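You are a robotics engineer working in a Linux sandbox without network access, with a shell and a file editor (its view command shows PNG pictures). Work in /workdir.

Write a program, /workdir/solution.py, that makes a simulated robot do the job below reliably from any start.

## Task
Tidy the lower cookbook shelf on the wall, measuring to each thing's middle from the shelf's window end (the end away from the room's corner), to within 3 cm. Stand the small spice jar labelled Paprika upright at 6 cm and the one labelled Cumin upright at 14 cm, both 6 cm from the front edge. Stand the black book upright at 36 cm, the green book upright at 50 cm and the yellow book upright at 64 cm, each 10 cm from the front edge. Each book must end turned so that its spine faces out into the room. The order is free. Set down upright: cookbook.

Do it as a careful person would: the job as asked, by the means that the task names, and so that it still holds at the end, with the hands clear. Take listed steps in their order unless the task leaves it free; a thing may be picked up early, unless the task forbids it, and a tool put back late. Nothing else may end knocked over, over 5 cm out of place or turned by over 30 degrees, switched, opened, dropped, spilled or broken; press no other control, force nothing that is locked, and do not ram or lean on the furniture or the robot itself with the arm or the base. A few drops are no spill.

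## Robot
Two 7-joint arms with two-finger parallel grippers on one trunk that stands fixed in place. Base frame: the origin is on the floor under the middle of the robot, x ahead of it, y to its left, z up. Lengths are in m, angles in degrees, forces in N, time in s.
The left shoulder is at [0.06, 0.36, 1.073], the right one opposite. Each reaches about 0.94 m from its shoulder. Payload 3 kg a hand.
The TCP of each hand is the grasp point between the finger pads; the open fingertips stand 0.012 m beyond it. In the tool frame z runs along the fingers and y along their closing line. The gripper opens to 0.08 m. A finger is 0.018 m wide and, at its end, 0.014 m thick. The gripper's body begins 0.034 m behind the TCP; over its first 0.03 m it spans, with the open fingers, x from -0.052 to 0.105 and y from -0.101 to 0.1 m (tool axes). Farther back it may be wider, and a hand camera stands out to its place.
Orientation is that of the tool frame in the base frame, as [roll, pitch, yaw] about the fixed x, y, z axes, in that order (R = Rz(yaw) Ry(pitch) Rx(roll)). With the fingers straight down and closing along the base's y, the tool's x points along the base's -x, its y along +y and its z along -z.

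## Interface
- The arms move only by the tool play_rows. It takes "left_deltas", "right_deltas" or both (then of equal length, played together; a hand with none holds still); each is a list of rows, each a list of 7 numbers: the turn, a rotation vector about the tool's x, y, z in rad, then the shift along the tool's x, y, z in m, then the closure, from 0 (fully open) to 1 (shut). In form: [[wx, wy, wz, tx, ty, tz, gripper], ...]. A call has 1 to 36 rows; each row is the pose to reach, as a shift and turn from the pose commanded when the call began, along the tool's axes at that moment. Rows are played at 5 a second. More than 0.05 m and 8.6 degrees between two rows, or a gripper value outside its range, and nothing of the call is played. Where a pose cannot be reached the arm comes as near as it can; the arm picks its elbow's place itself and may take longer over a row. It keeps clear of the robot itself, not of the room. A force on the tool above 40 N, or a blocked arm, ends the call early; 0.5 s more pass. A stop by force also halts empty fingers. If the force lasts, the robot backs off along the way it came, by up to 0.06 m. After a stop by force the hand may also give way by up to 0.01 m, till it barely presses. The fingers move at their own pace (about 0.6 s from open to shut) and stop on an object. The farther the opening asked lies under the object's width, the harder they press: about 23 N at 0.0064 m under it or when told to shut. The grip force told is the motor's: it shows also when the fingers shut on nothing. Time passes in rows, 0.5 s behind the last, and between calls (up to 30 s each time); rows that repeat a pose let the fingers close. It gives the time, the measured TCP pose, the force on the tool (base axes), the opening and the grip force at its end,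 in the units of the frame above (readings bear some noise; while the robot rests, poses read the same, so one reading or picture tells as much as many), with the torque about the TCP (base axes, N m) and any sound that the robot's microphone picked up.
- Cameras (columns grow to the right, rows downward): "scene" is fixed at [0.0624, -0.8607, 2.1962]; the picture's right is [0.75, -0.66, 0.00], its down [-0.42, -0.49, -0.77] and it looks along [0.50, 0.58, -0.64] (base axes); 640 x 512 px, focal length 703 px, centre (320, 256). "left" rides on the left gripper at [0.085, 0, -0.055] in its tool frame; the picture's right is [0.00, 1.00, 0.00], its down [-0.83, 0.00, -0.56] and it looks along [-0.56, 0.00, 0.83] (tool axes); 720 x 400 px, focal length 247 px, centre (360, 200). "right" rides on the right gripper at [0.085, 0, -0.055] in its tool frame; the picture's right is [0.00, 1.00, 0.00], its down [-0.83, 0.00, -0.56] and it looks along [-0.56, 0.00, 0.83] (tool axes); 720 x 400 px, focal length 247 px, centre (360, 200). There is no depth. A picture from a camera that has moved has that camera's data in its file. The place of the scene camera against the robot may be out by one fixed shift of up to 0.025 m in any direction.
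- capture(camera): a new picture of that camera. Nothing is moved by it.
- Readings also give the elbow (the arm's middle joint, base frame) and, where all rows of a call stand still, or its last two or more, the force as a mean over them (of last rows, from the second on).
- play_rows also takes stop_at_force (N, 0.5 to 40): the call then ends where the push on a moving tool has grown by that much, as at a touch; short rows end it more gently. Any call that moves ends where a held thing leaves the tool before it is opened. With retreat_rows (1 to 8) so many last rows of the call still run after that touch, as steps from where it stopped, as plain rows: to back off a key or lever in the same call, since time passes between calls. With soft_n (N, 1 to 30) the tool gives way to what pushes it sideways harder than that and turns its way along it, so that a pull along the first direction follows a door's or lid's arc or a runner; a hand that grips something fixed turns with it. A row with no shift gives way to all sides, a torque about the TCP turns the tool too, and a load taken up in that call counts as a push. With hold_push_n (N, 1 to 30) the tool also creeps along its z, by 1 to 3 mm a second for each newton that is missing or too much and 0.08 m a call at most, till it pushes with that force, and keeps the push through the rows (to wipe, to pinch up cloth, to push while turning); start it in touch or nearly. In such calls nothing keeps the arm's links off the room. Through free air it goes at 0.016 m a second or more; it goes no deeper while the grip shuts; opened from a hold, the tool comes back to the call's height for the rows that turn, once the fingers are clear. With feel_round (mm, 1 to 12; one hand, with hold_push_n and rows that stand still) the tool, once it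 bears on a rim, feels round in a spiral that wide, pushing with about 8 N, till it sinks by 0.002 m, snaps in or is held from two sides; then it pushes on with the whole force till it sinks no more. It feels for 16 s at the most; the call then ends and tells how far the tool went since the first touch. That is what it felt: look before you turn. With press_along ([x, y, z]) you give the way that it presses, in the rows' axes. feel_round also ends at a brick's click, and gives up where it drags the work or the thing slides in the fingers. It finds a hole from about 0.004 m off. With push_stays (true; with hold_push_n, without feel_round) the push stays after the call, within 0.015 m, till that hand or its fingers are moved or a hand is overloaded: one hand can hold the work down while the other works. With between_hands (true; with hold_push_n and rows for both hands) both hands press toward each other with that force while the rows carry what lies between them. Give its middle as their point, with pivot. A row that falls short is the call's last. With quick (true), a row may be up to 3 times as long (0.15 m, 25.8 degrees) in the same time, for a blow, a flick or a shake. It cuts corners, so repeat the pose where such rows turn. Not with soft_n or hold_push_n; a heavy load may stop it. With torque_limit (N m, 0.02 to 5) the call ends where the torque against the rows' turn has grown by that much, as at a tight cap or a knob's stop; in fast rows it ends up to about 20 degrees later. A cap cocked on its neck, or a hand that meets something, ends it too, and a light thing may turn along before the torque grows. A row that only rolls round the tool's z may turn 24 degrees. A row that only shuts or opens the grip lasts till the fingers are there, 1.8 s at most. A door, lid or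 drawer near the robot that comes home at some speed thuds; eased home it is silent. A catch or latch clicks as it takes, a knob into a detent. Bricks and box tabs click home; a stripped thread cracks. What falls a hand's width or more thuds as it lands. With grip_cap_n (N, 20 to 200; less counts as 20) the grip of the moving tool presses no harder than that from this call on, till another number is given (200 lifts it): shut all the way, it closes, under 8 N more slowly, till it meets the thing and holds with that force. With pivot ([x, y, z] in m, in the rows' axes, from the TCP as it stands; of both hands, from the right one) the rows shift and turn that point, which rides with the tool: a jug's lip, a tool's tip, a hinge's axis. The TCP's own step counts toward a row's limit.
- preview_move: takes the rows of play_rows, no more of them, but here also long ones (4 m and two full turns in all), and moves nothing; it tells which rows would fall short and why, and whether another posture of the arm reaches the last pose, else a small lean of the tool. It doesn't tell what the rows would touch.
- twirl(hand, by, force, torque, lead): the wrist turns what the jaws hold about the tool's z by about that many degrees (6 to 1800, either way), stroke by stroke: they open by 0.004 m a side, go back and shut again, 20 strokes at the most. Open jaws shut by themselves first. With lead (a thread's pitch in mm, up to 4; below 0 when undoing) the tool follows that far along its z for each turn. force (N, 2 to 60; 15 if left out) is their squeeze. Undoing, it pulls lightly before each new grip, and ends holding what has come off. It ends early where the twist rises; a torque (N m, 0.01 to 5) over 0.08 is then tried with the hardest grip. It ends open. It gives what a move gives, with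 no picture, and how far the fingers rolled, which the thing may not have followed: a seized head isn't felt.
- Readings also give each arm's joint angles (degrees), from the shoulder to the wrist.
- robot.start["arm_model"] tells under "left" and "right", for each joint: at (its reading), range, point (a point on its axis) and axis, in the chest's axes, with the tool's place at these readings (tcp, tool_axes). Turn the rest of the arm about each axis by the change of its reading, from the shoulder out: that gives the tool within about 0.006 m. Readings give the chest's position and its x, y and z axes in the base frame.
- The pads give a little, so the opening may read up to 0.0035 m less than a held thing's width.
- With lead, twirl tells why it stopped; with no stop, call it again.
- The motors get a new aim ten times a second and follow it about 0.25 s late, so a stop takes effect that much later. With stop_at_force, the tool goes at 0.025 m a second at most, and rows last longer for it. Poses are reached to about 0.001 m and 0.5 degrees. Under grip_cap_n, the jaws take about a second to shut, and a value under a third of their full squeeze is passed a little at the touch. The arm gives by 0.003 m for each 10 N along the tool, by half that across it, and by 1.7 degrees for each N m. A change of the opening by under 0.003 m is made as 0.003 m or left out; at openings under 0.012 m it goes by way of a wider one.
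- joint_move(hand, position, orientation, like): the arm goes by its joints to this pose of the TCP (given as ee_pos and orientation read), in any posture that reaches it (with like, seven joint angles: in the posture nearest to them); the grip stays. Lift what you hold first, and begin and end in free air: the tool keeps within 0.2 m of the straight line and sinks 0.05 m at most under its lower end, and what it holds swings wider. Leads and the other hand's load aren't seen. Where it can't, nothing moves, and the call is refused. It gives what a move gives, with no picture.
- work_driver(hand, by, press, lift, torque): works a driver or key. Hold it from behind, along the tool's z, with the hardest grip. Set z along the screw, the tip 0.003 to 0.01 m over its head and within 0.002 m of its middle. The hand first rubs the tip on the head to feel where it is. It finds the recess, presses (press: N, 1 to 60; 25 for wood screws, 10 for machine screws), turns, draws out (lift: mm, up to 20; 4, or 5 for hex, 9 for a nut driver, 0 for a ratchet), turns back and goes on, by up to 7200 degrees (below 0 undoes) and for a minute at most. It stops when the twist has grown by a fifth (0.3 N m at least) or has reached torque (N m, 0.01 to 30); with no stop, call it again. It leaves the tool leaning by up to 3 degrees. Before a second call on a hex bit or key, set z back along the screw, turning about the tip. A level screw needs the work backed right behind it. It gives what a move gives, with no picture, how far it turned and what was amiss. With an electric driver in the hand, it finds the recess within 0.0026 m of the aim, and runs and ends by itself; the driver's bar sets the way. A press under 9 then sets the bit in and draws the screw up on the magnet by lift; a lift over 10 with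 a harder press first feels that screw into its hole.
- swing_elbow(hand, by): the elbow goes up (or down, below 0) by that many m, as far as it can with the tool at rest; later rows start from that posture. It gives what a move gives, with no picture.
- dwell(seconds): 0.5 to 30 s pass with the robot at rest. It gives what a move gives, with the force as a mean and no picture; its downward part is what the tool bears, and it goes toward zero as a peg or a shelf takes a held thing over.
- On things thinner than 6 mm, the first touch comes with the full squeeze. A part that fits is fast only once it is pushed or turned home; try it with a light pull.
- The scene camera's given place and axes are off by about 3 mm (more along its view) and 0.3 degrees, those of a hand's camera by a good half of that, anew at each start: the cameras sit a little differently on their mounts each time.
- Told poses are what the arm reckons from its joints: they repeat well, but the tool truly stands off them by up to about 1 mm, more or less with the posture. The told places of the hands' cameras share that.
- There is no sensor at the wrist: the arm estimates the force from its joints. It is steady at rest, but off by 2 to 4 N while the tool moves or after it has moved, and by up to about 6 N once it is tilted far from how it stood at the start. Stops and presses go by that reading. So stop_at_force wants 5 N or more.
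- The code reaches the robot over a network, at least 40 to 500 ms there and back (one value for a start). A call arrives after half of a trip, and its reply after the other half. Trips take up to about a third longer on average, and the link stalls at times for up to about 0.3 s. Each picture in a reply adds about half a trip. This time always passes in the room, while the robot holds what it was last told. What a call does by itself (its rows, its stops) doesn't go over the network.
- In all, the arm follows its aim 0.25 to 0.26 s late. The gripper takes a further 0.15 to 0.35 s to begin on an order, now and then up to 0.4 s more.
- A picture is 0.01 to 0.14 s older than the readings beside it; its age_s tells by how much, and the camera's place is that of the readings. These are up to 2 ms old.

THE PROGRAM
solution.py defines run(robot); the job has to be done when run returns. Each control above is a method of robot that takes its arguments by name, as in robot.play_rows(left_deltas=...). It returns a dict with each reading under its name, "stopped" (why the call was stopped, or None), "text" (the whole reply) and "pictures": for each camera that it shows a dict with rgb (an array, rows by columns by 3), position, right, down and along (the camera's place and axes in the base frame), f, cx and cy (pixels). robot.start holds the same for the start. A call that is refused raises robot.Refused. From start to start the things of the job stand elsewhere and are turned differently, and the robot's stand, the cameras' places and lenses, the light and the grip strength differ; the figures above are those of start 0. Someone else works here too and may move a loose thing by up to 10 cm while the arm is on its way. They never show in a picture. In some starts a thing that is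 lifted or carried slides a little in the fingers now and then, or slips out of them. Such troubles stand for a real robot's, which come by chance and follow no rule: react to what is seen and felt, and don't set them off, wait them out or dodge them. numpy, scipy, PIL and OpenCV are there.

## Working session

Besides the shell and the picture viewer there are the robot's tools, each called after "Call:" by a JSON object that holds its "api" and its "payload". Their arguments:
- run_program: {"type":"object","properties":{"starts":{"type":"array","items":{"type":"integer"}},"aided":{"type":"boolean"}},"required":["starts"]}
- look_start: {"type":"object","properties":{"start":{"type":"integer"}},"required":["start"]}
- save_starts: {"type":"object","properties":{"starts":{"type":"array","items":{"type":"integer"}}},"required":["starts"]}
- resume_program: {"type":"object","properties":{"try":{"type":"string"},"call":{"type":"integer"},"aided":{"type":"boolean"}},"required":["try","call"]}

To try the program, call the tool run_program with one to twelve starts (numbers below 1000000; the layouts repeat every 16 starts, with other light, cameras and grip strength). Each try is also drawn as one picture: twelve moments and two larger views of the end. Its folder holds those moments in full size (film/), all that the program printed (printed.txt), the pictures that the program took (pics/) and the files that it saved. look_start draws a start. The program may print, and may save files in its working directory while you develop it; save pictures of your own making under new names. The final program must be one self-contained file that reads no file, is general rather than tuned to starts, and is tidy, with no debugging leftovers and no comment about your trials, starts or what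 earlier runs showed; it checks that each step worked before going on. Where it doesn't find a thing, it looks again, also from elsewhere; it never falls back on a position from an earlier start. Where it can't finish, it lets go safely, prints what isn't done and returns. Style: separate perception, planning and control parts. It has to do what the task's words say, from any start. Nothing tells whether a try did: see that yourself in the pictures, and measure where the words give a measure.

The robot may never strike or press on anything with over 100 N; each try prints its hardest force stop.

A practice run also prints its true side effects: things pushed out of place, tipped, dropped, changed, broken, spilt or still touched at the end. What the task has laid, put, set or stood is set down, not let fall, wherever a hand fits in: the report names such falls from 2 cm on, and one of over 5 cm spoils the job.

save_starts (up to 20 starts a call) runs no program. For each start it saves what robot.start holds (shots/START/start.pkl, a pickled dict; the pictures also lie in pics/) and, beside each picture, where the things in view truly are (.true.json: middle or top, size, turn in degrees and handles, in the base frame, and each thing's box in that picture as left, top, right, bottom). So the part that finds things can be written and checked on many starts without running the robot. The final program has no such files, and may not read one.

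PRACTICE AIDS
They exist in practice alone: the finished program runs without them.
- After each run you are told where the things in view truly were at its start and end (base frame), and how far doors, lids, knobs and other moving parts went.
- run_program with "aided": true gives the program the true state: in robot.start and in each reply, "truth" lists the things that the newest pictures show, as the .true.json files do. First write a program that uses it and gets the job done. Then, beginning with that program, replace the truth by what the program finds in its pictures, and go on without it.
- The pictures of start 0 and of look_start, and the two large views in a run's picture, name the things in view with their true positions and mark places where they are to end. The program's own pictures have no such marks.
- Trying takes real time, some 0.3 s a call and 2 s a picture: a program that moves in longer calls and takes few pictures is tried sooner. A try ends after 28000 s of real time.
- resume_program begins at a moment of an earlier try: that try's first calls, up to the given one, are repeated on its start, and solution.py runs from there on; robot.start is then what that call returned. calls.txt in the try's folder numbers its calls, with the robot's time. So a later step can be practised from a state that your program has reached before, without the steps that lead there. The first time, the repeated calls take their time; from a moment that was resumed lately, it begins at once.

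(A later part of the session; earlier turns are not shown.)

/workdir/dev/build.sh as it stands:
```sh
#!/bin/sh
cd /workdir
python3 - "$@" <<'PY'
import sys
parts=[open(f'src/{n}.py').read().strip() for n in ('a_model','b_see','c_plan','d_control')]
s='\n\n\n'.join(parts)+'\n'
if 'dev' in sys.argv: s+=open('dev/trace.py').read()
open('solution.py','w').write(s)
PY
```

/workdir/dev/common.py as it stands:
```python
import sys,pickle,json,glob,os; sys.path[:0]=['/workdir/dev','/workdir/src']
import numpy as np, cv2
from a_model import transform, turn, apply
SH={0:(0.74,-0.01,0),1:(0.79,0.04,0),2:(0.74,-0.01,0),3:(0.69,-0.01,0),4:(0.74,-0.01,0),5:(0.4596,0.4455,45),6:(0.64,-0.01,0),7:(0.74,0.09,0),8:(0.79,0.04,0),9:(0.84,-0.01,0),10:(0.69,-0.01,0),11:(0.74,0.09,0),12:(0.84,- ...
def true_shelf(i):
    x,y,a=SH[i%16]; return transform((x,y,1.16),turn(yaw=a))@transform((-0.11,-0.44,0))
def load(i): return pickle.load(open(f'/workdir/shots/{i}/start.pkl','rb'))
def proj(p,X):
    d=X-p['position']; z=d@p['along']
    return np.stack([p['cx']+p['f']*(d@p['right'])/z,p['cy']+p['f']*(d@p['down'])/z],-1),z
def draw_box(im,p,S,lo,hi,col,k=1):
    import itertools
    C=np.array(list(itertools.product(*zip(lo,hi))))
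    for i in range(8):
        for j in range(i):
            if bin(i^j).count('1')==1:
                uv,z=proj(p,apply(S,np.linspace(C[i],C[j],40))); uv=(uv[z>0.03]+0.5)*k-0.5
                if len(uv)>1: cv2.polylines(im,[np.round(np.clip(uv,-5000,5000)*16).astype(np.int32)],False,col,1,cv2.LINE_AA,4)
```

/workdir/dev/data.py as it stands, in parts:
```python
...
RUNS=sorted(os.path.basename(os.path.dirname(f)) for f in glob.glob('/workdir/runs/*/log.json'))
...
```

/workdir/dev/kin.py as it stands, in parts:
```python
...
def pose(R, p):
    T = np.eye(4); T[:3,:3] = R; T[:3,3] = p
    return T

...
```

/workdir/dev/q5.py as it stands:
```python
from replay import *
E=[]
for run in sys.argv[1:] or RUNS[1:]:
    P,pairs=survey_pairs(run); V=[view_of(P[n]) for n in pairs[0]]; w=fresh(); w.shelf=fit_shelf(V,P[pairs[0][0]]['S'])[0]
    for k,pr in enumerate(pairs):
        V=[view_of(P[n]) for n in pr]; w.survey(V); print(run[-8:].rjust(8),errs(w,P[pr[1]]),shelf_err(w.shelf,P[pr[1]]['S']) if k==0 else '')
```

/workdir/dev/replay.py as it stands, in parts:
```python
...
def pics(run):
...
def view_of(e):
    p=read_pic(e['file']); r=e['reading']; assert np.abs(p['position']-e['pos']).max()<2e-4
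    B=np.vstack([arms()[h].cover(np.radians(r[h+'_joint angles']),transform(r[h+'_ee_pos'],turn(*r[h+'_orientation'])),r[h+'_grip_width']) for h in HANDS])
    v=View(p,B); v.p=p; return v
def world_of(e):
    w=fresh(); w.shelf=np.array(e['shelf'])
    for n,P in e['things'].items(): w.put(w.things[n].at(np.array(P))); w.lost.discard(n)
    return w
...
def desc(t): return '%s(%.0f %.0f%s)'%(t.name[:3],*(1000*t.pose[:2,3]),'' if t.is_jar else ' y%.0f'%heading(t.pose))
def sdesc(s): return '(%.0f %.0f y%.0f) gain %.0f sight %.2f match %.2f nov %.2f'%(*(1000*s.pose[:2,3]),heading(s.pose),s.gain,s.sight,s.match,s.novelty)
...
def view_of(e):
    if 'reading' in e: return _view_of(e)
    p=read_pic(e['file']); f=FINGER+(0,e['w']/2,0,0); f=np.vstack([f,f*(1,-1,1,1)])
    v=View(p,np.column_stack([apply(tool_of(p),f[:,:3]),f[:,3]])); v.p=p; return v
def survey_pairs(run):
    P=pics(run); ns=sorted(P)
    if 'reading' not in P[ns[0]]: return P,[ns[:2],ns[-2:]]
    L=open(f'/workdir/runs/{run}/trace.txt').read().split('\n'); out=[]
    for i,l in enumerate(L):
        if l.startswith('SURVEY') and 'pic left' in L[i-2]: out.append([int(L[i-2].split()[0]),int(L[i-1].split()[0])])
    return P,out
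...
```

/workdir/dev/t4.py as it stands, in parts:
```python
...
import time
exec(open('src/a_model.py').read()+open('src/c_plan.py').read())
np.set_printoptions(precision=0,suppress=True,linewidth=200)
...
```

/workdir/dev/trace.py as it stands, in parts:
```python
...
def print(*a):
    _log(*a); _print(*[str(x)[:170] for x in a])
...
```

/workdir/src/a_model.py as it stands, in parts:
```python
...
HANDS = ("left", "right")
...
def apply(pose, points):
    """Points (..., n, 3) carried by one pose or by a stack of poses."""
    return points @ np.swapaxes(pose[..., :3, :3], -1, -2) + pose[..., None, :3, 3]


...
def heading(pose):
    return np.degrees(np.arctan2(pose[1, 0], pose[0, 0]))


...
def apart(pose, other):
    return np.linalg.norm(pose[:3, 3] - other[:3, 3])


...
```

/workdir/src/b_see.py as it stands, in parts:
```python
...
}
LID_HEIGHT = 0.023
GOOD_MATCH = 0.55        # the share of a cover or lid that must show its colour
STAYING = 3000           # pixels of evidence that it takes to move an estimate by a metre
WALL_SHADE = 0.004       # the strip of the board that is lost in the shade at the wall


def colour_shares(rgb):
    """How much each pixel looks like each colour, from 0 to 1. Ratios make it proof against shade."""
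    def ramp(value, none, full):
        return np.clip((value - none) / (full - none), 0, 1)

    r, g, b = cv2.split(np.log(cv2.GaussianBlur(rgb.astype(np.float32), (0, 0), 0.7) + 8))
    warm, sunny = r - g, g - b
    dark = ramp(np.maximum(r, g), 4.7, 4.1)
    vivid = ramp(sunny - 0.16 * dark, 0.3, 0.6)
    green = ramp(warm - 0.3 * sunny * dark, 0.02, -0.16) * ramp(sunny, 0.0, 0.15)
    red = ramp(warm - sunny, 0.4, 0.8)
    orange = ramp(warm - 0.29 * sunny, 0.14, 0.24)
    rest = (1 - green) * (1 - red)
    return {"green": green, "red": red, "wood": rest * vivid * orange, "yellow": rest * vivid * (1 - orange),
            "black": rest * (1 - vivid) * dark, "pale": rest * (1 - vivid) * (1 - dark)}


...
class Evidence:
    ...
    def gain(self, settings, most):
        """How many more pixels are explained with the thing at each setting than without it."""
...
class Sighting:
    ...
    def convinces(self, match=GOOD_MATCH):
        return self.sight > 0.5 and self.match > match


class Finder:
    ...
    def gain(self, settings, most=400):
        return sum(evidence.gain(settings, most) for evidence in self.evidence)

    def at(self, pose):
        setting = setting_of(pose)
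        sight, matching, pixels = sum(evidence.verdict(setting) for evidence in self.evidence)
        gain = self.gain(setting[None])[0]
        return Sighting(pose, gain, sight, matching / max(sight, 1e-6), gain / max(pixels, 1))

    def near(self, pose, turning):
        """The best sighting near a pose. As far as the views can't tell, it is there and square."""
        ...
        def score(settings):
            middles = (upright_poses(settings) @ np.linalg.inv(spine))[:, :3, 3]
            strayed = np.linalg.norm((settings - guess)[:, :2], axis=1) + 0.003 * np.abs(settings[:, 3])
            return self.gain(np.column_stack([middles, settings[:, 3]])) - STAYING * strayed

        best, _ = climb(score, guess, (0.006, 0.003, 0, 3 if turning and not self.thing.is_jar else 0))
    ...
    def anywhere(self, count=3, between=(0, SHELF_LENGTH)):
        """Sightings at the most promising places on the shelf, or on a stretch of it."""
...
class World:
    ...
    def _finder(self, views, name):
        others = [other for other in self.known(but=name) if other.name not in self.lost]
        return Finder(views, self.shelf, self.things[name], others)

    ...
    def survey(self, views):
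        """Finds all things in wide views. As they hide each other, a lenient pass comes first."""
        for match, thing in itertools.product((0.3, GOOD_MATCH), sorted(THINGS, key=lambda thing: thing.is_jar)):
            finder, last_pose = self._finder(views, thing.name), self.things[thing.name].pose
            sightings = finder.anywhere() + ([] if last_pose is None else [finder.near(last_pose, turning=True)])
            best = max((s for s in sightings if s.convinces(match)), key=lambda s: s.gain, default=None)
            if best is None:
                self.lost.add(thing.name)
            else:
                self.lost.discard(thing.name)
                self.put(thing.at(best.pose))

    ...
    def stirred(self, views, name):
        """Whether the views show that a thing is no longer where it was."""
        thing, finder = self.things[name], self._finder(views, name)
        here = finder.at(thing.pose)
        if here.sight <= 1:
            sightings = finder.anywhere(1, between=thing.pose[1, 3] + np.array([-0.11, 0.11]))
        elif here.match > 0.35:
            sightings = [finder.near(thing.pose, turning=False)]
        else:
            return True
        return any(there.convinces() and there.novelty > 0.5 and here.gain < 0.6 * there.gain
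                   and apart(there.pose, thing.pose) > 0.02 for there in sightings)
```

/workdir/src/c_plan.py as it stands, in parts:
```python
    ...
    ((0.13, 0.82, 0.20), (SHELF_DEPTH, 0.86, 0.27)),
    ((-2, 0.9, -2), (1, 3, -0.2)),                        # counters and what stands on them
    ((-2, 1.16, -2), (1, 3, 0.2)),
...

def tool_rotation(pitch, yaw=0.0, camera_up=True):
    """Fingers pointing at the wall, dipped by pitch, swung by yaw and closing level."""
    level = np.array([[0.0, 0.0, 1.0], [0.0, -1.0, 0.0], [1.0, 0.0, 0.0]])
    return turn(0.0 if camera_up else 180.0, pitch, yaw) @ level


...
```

```bash
cd /workdir; python3 - <<'EOF'
p='src/b_see.py'; s=open(p).read()
old="""    orange = ramp(warm - 0.29 * sunny, 0.14, 0.24)
"""
new="""    hue = warm - 0.29 * sunny
    greys = hue[(sunny < 0.35) & (r > 4.9)]
    orange = ramp(hue - (np.median(greys) if len(greys) > 2000 else USUAL_CAST), 0.15, 0.23)
"""
assert old in s; s=s.replace(old,new)
s=s.replace("LID_HEIGHT = 0.023\n","LID_HEIGHT = 0.023\nUSUAL_CAST = 0.06        # the hue of grey things under a room's warm light\n")
s=s.replace("STAYING = 3000           # pixels of evidence that it takes to move an estimate by a metre\n",
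"STAYING = 3000           # pixels of evidence that it takes to move an estimate by a metre\nSQUARENESS = 12          # and to turn a book by a degree\n")
old="""            strayed = np.linalg.norm((settings - guess)[:, :2], axis=1) + 0.003 * np.abs(settings[:, 3])
            return self.gain(np.column_stack([middles, settings[:, 3]])) - STAYING * strayed
"""
new="""            doubt = STAYING * np.linalg.norm((settings - guess)[:, :2], axis=1) + SQUARENESS * np.abs(settings[:, 3])
            return self.gain(np.column_stack([middles, settings[:, 3]])) - doubt
"""
assert old in s; s=s.replace(old,new)
old="""            best = max((s for s in sightings if s.convinces(match)), key=lambda s: s.gain, default=None)
"""
new="""            best = max((s for s in sightings if s.convinces(match)), default=None,
                       key=lambda s: s.gain - SQUARENESS * abs(heading(s.pose)))
"""
assert old in s; s=s.replace(old,new)
open(p,'w').write(s)
p='src/c_plan.py'; s=open(p).read()
old=s[s.index("    ((-2, 0.9, -2), (1, 3, -0.2)),"):s.index(")\n\n\ndef tool_rotation")]
new="""    ((-2, 0.9, -2), (1, 3, -0.16)),                       # the counter beyond the corner and what stands on it
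    ((-2, 1.05, -2), (-0.4, 3, 0.04)),
    ((-2, 1.14, -2), (1, 3, 2)),
    ((-0.45, -2, -2), (1, 0.05, -0.1)),                   # the counter at the window and what stands on it
    ((-0.45, -2, -2), (1, -0.3, 0.15)),
    ((0.1, -2, -2), (1, -0.08, 2)),
"""
s=s.replace(old,new); open(p,'w').write(s)
EOF
sed -i 's/^RUNS=.*/RUNS=sorted(os.path.basename(os.path.dirname(f)) for f in glob.glob("\/workdir\/runs\/*\/log.json"))/' dev/data.py
python3 dev/q5.py; cat dev/p2.py; time python3 dev/p2.py 2>&1 | tail -40
```

```text
8_start5   -0   1     |  -2   2     |   1   2  -0 |  -0   0   1 |  -2   1  -0  [-0.5  0.5  0.  -0. ]
8_start5   -2  -1     |   0  -0     |   2   2  -0 |  -2   1   2 |  -2   1   1  
9_start1   -1   1     |  -4   0     |   1  -0  -1 |  -1  -1  -0 |  -1  -1  -1  [ 0.8  0.8  0.  -0. ]
9_start1    0   2     |  -4   1     |  -0   1   1 |  -3  -2   1 |  -4  -1   1  
_start11   -1   3     |  -3   2     |  -1   1  -1 |  -3  -0   0 |  -3   1   0  [-1.2  2.4  0.  -0.4]
_start11    5  -2     |   3  -2     |   6   2  -1 |   2   0   2 |   2   2   3  
_start12   -1  -1     |  -4   1     |   2   0   0 |   1  -1   0 |  -3   1   0  [-3.3 -2.7  0.   0. ]
_start12   -6  -2     |  -2  -3     |   2  -1   0 |   1  -0   0 |   1   1   0  
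9_start2    1   1     |   2   3     |   2   2  -0 |  -0   2   0 |  -1   2  -0  [1.6 1.5 0.  0.3]
9_start2    4   0     |   2   1     |   2   3   1 |  -1   2   1 |  -2   3   1  
9_start3    0  -0     |  -2   2     |  -1   3  -1 |  -3   1  -0 |  -4   1   0  [ 1.6  0.   0.  -0.2]
9_start3    2  -2     |  -0  -1     |   2   4   1 |  -2   1   0 |  -4   2   1  
9_start6    3  -0     |   4  -1     |   7   2  -0 |   5   2   1 |   3   4   0  [ 3.3 -0.8  0.  -0.1]
9_start6    1  -1     |   2  -3     |   6  -1  -1 |   3  -0   1 |   4   1   1  
0_start4   -4  -3     |  -2  -1     |   3   0  -0 |   3   1   0 |  -1   3  -0  [-2.4  2.4  0.   0.3]
0_start4   -2   0     |  -3   1     |  -0   2   1 |   1   1  -0 |  -1   3  -1  
0_start4   -1   0     |  -2   2     |   8   8   1 |  -2  -1   2 |  -2   1   2  
0_start7   -1  -0     |  -1   1     |   2  -1  -0 |   0  -2   0 |   1  -1   0  [ 2.6  0.8  0.  -0.4]
0_start7    2  -0     |  -1   0     |   2   2  -0 |  -2  -2   1 |  -3  -0   1  
_start10    1   1     |   1   2     |   4   3  -0 |   3   3   0 |   2   5  -0  [1.6 1.9 0.  0.1]
_start10    4  -0     |   1  -1     |   5   1   0 |   3   3  -0 |  -0   4   0  
_start10    3   0     |   1  -1     |   5   2   0 |   1  -0   1 |   1   2   1  
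_start13   -2   1     |  -2   1     |   2   2  -0 |   1   2   1 |  -1   4  -0  [ 0.3  1.5  0.  -0.1]
_start13    2  -1     |  -2  -0     |   4   1  -0 |   2   2  -0 |  -1   4  -0  
_start13    2  -1     |  -2  -0     |   3   2   0 |   1   1   0 |  -1   3  -0  
_start13    2  -1     |  -2  -0     |   3   3   0 |  -1   0   2 |  -0   2   2  
_start14    4  -2     |  -2   1     |   2   2   1 |   1  -1   0 |  -1  -0  -0  [ 2.2  0.   0.  -0.1]
_start14    1  -3     |  -2  -1     |   2   2   1 |  -1  -2   1 |  -2  -0   1  
_start15   -4  -4     |  -1  -3     |   3  -3   0 |   3  -3   0 |   3   0  -1  [-2.7 -2.4  0.   0.1]
_start15   -2  -1     |  -3  -1     |   0   1   2 |  -3  -3   1 |  -3  -2   2  
_start21   -5   2     |  -4   2     |  -1   1   0 |  -2  -1   0 |  -3   0   0  [-1.5  3.8  0.  -0.3]
_start21   -6   3     |  -5   3     |  -1   2  -0 |  -3  -1   0 |  -3   0   1  
_start37   -4   0     |  -5   1     |  -0   1  -1 |  -2  -1  -0 |  -2  -0  -0  [-0.3  2.8  0.  -0.2]
_start37   -3  -1     |  -4   0     |  -0   2  -0 |  -2  -1  -0 |  -3  -0  -0  
_start37   -3  -1     |  -4   0     |   1   2  -0 |  -3  -0   1 |  -4  -0   2  
1_start8   -2  -1     |  -2  -2     |   0  -1  -0 |  -1  -3  -0 |  -1  -2  -0  [-0.  -2.9  0.  -0.2]
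1_start8   -0  -3     |  -3  -2     |   1  -0  -0 |  -2  -2   1 |  -2  -1   1  
1_start8   -1  -2     |  -1  -2     |   2   1  -0 |  -1   0   1 |  -1   1   1  
1_start8   -0  -3     |  -1  -2     |   3   1  -1 |  -0   1   2 |  -1   3   1  
1_start8   -0  -3     |  -3  -3     |   1  -1  -0 |  -3  -3   1 |  -2  -2   1  
1_start9   -2   2     |  -4   1     |  -1   0  -0 |  -2  -1   0 |  -3  -1   0  [ 0.3 -2.7  0.   0.2]
1_start9   -1   1     |  -2  -0     |  -0   1   0 |  -4  -1   1 |  -5  -0   2  
1_start9   -1   1     |  -2  -0     |  -0   2   0 |  -4  -1   1 |  -5  -1   2  
from env import *
for s in list(range(32))+[37,53,69,85]:
    st=load(s); V=start_views(st); t=time.time(); S=search_shelf(V); t1=time.time(); S2,q=fit_shelf(V,S); S3,q3=fit_shelf([v for v,c in zip(V,st['pictures']) if c!='scene'],S)
    print(s,shelf_err(S,true_shelf(s)),shelf_err(S2,true_shelf(s)),'%.2f'%q,shelf_err(S3,true_shelf(s)),'%.2f'%q3,'%.1f %.1f'%(t1-t,time.time()-t1))
for r in RUNS[1:]:
    P=run_pics(r); V=[View(p,finger_balls(tool_of(p),p['w'])) for p in P[:2]]
    S,q=fit_shelf(V,P[0]['shelf']@transform((.02,-.02,0),turn(yaw=2))); print(r,shelf_err(S,P[0]['shelf']),q)
13 [-5. 25.  0.  0.] [7.5 1.8 0.  1.2] 0.77 [0.6 5.8 0.  0.1] 0.73 0.6 0.3
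14 [-4.2 13.5  0.   3. ] [5.9 5.5 0.  0.5] 0.82 [2.3 3.1 0.  0. ] 0.72 0.6 0.1
15 [-30.  25.   0.   0.] [0.4 8.2 0.  0. ] 0.80 [-0.  -2.3  0.   0. ] 0.78 0.6 0.1
16 [-5.  0.  0.  0.] [ 4.6  2.6  0.  -0.9] 0.66 [ 0.1  2.1  0.  -0.2] 0.64 0.6 0.2
17 [-6.9 16.1  0.   3. ] [10.2  4.1  0.  -0.6] 0.74 [4.8 6.5 0.  0.2] 0.74 0.6 0.1
18 [-30.  25.   0.   0.] [1.7 2.9 0.  0.1] 0.80 [ 2.  -3.5  0.   0.1] 0.78 0.6 0.1
19 [-5. 25.  0.  0.] [1.  7.  0.  0.1] 0.84 [ 0.9 -1.4  0.   0.1] 0.81 0.5 0.1
20 [-29.1  12.2   0.    3. ] [4.  0.5 0.  0.1] 0.76 [ 1.3  7.4  0.  -0.3] 0.72 0.6 0.2
21 [21.2 15.4  0.  -3. ] [-0.7  1.6  0.  -0.1] 0.77 [-1.4 -0.2  0.  -0.3] 0.76 0.6 0.2
22 [-2.2 16.7  0.   6. ] [ 1.4 15.1  0.   0. ] 0.75 [ 1.4 14.3  0.   0. ] 0.61 0.4 0.1
23 [-9.4 13.4  0.   3. ] [ 3.1 -0.1  0.   0.2] 0.68 [ 1.1  3.6  0.  -0.1] 0.74 0.5 0.1
24 [-6.9 16.1  0.   3. ] [ 5.1 -0.7  0.  -0.2] 0.70 [ 0.3  8.1  0.  -0.3] 0.73 0.5 0.1
25 [-4.3 18.7  0.   3. ] [ 0.   8.7  0.  -0.2] 0.85 [1.1 1.9 0.  0.1] 0.76 0.5 0.1
26 [-4.1 10.9  0.   3. ] [3.6 6.6 0.  0.3] 0.84 [ 1.8  7.7  0.  -0. ] 0.77 0.5 0.1
27 [-9.4 13.4  0.   3. ] [3.7 0.9 0.  0.2] 0.82 [2.1 0.9 0.  0. ] 0.72 0.6 0.2
28 [-3.  -6.2  0.   3. ] [ 2.9 11.   0.   0. ] 0.79 [0.2 7.2 0.  0. ] 0.71 0.5 0.1
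29 [ -2.7 -16.7   0.    3. ] [0.5 7.6 0.  0.4] 0.72 [-1.3 -4.2  0.   0. ] 0.74 0.5 0.1
30 [-4.2 13.5  0.   3. ] [4.5 5.5 0.  0.2] 0.80 [0.9 1.7 0.  0.2] 0.68 0.6 0.1
31 [-4.2 13.5  0.   3. ] [2.7 5.2 0.  0.4] 0.78 [-0.1  8.6  0.   0.1] 0.77 0.5 0.1
37 [-4.   8.3  0.   3. ] [ 0.2 13.7  0.   0.2] 0.71 [-0.9  1.9  0.  -0. ] 0.69 0.5 0.3
53 [-5. -0.  0. -0.] [5.  4.9 0.  0.9] 0.79 [1.2 7.3 0.  0.1] 0.77 0.6 0.2
69 [ -2.7 -16.7   0.    3. ] [ 1.2 -0.5  0.   0.2] 0.75 [0.3 1.3 0.  0.1] 0.73 0.5 0.2
85 [-5. -0.  0. -0.] [-5.3  1.3  0.  -0.5] 0.72 [-1.9  2.   0.   0.1] 0.65 0.5 0.2
008_start5 [-0.5  0.6  0.  -0. ] 0.811740375071231
009_start1 [ 0.5  1.4  0.  -0. ] 0.7835112203216668
009_start11 [-1.2  2.6  0.  -0.4] 0.7918920952060945
009_start12 [-3.4 -2.8  0.   0. ] 0.7912465896383857
009_start2 [1.7 1.5 0.  0.3] 0.771656998231201
009_start3 [ 1.7  0.1  0.  -0.3] 0.8164671495709261
009_start6 [ 3.4 -0.8  0.  -0.1] 0.7840110857849178
010_start4 [-2.3  2.5  0.   0.3] 0.7591220258904622
010_start7 [ 2.7  0.8  0.  -0.4] 0.7596484105066378
011_start10 [1.4 1.9 0.  0.1] 0.8198569216775585
011_start13 [ 0.2  1.3  0.  -0.1] 0.8041326424838044
011_start14 [ 2.2  0.1  0.  -0.1] 0.7775328319329621
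011_start15 [-2.6 -2.5  0.   0.1] 0.8344716816430793
011_start21 [-1.5  3.5  0.  -0.3] 0.7370456898599206
011_start37 [-0.4  2.4  0.  -0.2] 0.6874839587716993
011_start8 [-0.2 -3.   0.  -0.2] 0.8632664483866771
011_start9 [ 0.2 -2.9  0.   0.2] 0.782666685486264
real	0m36.972s
user	0m39.159s
sys	0m1.901s
```

```bash
cd /workdir; cat > dev/q12.py <<'EOF'
from replay import *
n_all=0
for run in sys.argv[1:] or [r for r in RUNS if r>='010']:
    P=pics(run); sv={tuple(p) for p in survey_pairs(run)[1]}
    for n,e in P.items():
        if e['cam']=='left' and n+1 in P and P[n+1]['cam']=='right' and (n,n+1) not in sv and len(e['things'])==5:
            V=[view_of(e),view_of(P[n+1])]; w=world_of(e); r=e['reading']; I=np.linalg.inv(w.shelf)
            tools={h:apply(I,np.array([r[h+'_ee_pos']]))[0] for h in HANDS}; h=max(HANDS,key=lambda h:tools[h][0])
            target=min(w.things,key=lambda k:abs(w.things[k].pose[1,3]-tools[h][1]))
            for k,T in w.things.items():
                if k==target or abs(heading(T.pose))>8 and not T.is_jar: continue
                n_all+=1
                if w.stirred(V,k):
                    f=w._finder(V,k); print(run,n,desc(T),'true',P[n+1]['true'].get(k,[np.zeros(2)])[0][:2].round(3),'here',sdesc(f.at(T.pose)),'\n     there',[sdesc(s) for s in f.anywhere(1,between=T.pose[1,3]+np.array([-.11,.11]))+[f.near(T.pose,False)]])
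print(n_all)
EOF
time python3 dev/q12.py
```

```text
011_start10 93 pap(59 60) true [0.065 0.059] here (59 60 y0) gain 19 sight 0.95 match 0.53 nov 0.13 
     there ['(51 96 y0) gain 121 sight 0.66 match 0.89 nov 0.69', '(64 67 y0) gain 81 sight 0.75 match 0.68 nov 0.58']
011_start14 70 pap(58 60) true [0.061 0.062] here (58 60 y0) gain 30 sight 0.71 match 0.56 nov 0.28 
     there ['(50 82 y0) gain 53 sight 0.54 match 0.67 nov 0.52', '(58 60 y0) gain 30 sight 0.71 match 0.56 nov 0.28']
1128
real	1m11.791s
user	1m46.310s
sys	0m0.939s
```

```bash
cd /workdir; python3 - <<'EOF'
p='src/b_see.py'; s=open(p).read()
old=s[s.index("        here = finder.at(thing.pose)\n"):]
new='''        here = finder.at(thing.pose)
        if here.sight > 1 and here.match < 0.35:
            return True
        if here.sight > 1:
            sightings = [finder.near(thing.pose, turning=False)]
        elif here.sight * here.match < 0.25:
            sightings = finder.anywhere(1, between=thing.pose[1, 3] + np.array([-0.11, 0.11]))
        else:
            return False
        return any(there.convinces() and there.novelty > 0.5 and here.gain < 0.6 * there.gain
                   and apart(there.pose, thing.pose) > 0.02 for there in sightings)
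'''
open(p,'w').write(s.replace(old,new))
EOF
(python3 dev/q12.py &  python3 dev/t4.py 5 7 8 9 13 10 2>&1 | cut -c1-150; wait)
```

```text
1128
== start 5
  paprik right 0.86 p12 y45->25 up 1 z 0.065 d 0.020 [ 29.  -1.  21. 112.  97.  40.  71.] sl 42/38 ag 0.095/0.075 5.1
  cumin  left 1.63 p12 y30->-25 up 1 z 0.065 d 0.019 [ 33. -44.  15. 149. -59. 112. -68.] sl 25/20 ag 0.143/0.104 7.4
  black  right 1.14 p-0 y0->0 up 1 z 0.100 d 0.023 [  51.   35.   45.   78. -125.   52.  -73.] sl 39/27 ag 0.080/0.068 3.3
  green  left 3.13 p40 y0->0 up 0 z 0.192 d 0.011 [-32. -85.  -5. 141. -14.  75.   8.] sl 14/14 ag 0.147/0.140 2.1
  yellow left 2.17 p40 y0->0 up 0 z 0.202 d 0.023 [-29. -83. -15. 134. -21.  77.   2.] sl 16/16 ag 0.139/0.142 0.9
== start 7
  paprik right 0.63 p12 y0->-25 up 1 z 0.065 d 0.019 [ 22.  -8.  15. 121. -98.  37. -68.] sl 53/34 ag 0.089/0.081 1.9
  cumin  left 0.92 p12 y30->-0 up 1 z 0.065 d 0.019 [ 15. -15.  24. 126. -80.  64. -71.] sl 48/48 ag 0.123/0.090 2.5
  black  right 0.67 p-0 y0->0 up 1 z 0.100 d 0.023 [  55.   29.    5.   76. -101.   61.  -73.] sl 28/47 ag 0.063/0.078 3.0
  green  left 1.99 p40 y0->0 up 0 z 0.192 d 0.011 [-17. -29.  15. 119.  12.  40.  -6.] sl 55/55 ag 0.114/0.077 3.1
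  yellow left 1.42 p34 y0->0 up 0 z 0.198 d 0.021 [-10. -29.   1. 122.  15.  32. -17.] sl 52/52 ag 0.105/0.075 2.1
== start 8
  paprik right 1.16 p12 y0->-25 up 1 z 0.065 d 0.019 [   6.  -10.   17.  121. -109.   22.  -62.] sl 53/40 ag 0.064/0.062 1.2
  cumin  right 0.48 p12 y0->-25 up 1 z 0.065 d 0.019 [  10.   -0.   26.  112. -100.   35.  -69.] sl 41/43 ag 0.079/0.083 1.8
  black  right 0.49 p-0 y0->0 up 1 z 0.100 d 0.023 [  26.   31.   37.   81. -116.   65.  -73.] sl 43/39 ag 0.100/0.088 2.0
  green  left 1.89 p40 y0->0 up 0 z 0.192 d 0.011 [ 19. -19.  -9. 110. -16.  39.  17.] sl 64/64 ag 0.104/0.085 3.2
  yellow left 1.54 p30 y0->0 up 1 z 0.180 d 0.013 [  73.  -47.  -53.  117.  -72.   44. -138.] sl 46/52 ag 0.107/0.090 2.0
== start 9
  paprik right 1.07 p12 y30->-0 up 1 z 0.065 d 0.019 [-64. -33.  82. 113. 128.  23.  80.] sl 36/27 ag 0.072/0.069 1.3
  cumin  right 1.67 p12 y45->-0 up 1 z 0.065 d 0.020 [-66. -32.  86. 110. 123.  34.  82.] sl 30/23 ag 0.075/0.060 4.8
  black  left 0.81 p-0 y0->0 up 1 z 0.100 d 0.023 [   5.   -4.   14.  116. -136.   28.  -39.] sl 28/27 ag 0.075/0.070 3.7
  green  left 2.13 p8 y0->0 up 1 z 0.100 d 0.019 [   2.   -7.    6.  114. -137.   12.  -40.] sl 27/26 ag 0.045/0.041 2.3
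  yellow left 1.67 p10 y0->0 up 0 z 0.130 d 0.025 [  83.  -40.  -68.  119. -123.   27.   90.] sl 28/22 ag 0.074/0.069 1.5
== start 13
  paprik right 1.02 p22 y0->-25 up 1 z 0.069 d 0.019 [ 50. -45. -19. 147. -85.  38. -97.] sl 27/21 ag 0.093/0.066 4.0
  cumin  left 0.62 p12 y0->0 up 1 z 0.065 d 0.019 [ 37. -16.  15. 128. -91.  48. -69.] sl 46/46 ag 0.109/0.066 2.6
  black  right 0.56 p-0 y0->0 up 1 z 0.100 d 0.023 [  44.    4.   20.  111. -103.   67.  -63.] sl 30/30 ag 0.127/0.091 3.2
  green  right 0.68 p-0 y0->0 up 1 z 0.100 d 0.023 [  44.   19.   27.   93. -105.   75.  -69.] sl 33/47 ag 0.099/0.112 1.8
  yellow right 0.67 p-0 y0->0 up 1 z 0.100 d 0.029 [  50.   38.   32.   68. -111.   80.  -78.] sl 44/46 ag 0.089/0.062 1.7
== start 10
  paprik right 0.98 p12 y0->-25 up 1 z 0.065 d 0.019 [  22.  -22.   11.  135. -101.   31.  -65.] sl 23/24 ag 0.079/0.071 1.4
  cumin  left 0.82 p12 y15->-25 up 1 z 0.065 d 0.019 [  7. -20.  35. 130. -82.  49. -70.] sl 44/44 ag 0.113/0.076 3.9
  black  right 0.57 p-0 y0->0 up 1 z 0.100 d 0.023 [  36.    9.   24.  105. -106.   64.  -64.] sl 54/37 ag 0.123/0.086 2.3
  green  right 0.48 p-0 y0->0 up 1 z 0.100 d 0.023 [  40.   24.   28.   87. -108.   71.  -71.] sl 40/50 ag 0.092/0.106 1.6
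  yellow left 1.59 p8 y0->0 up 1 z 0.100 d 0.013 [-44. -52.  47. 144. 131.  18.  81.] sl 30/21 ag 0.062/0.070 2.3
```

```bash
cd /workdir; dev/build.sh dev; python3 -c "import solution"
```

```text
(no output)
```

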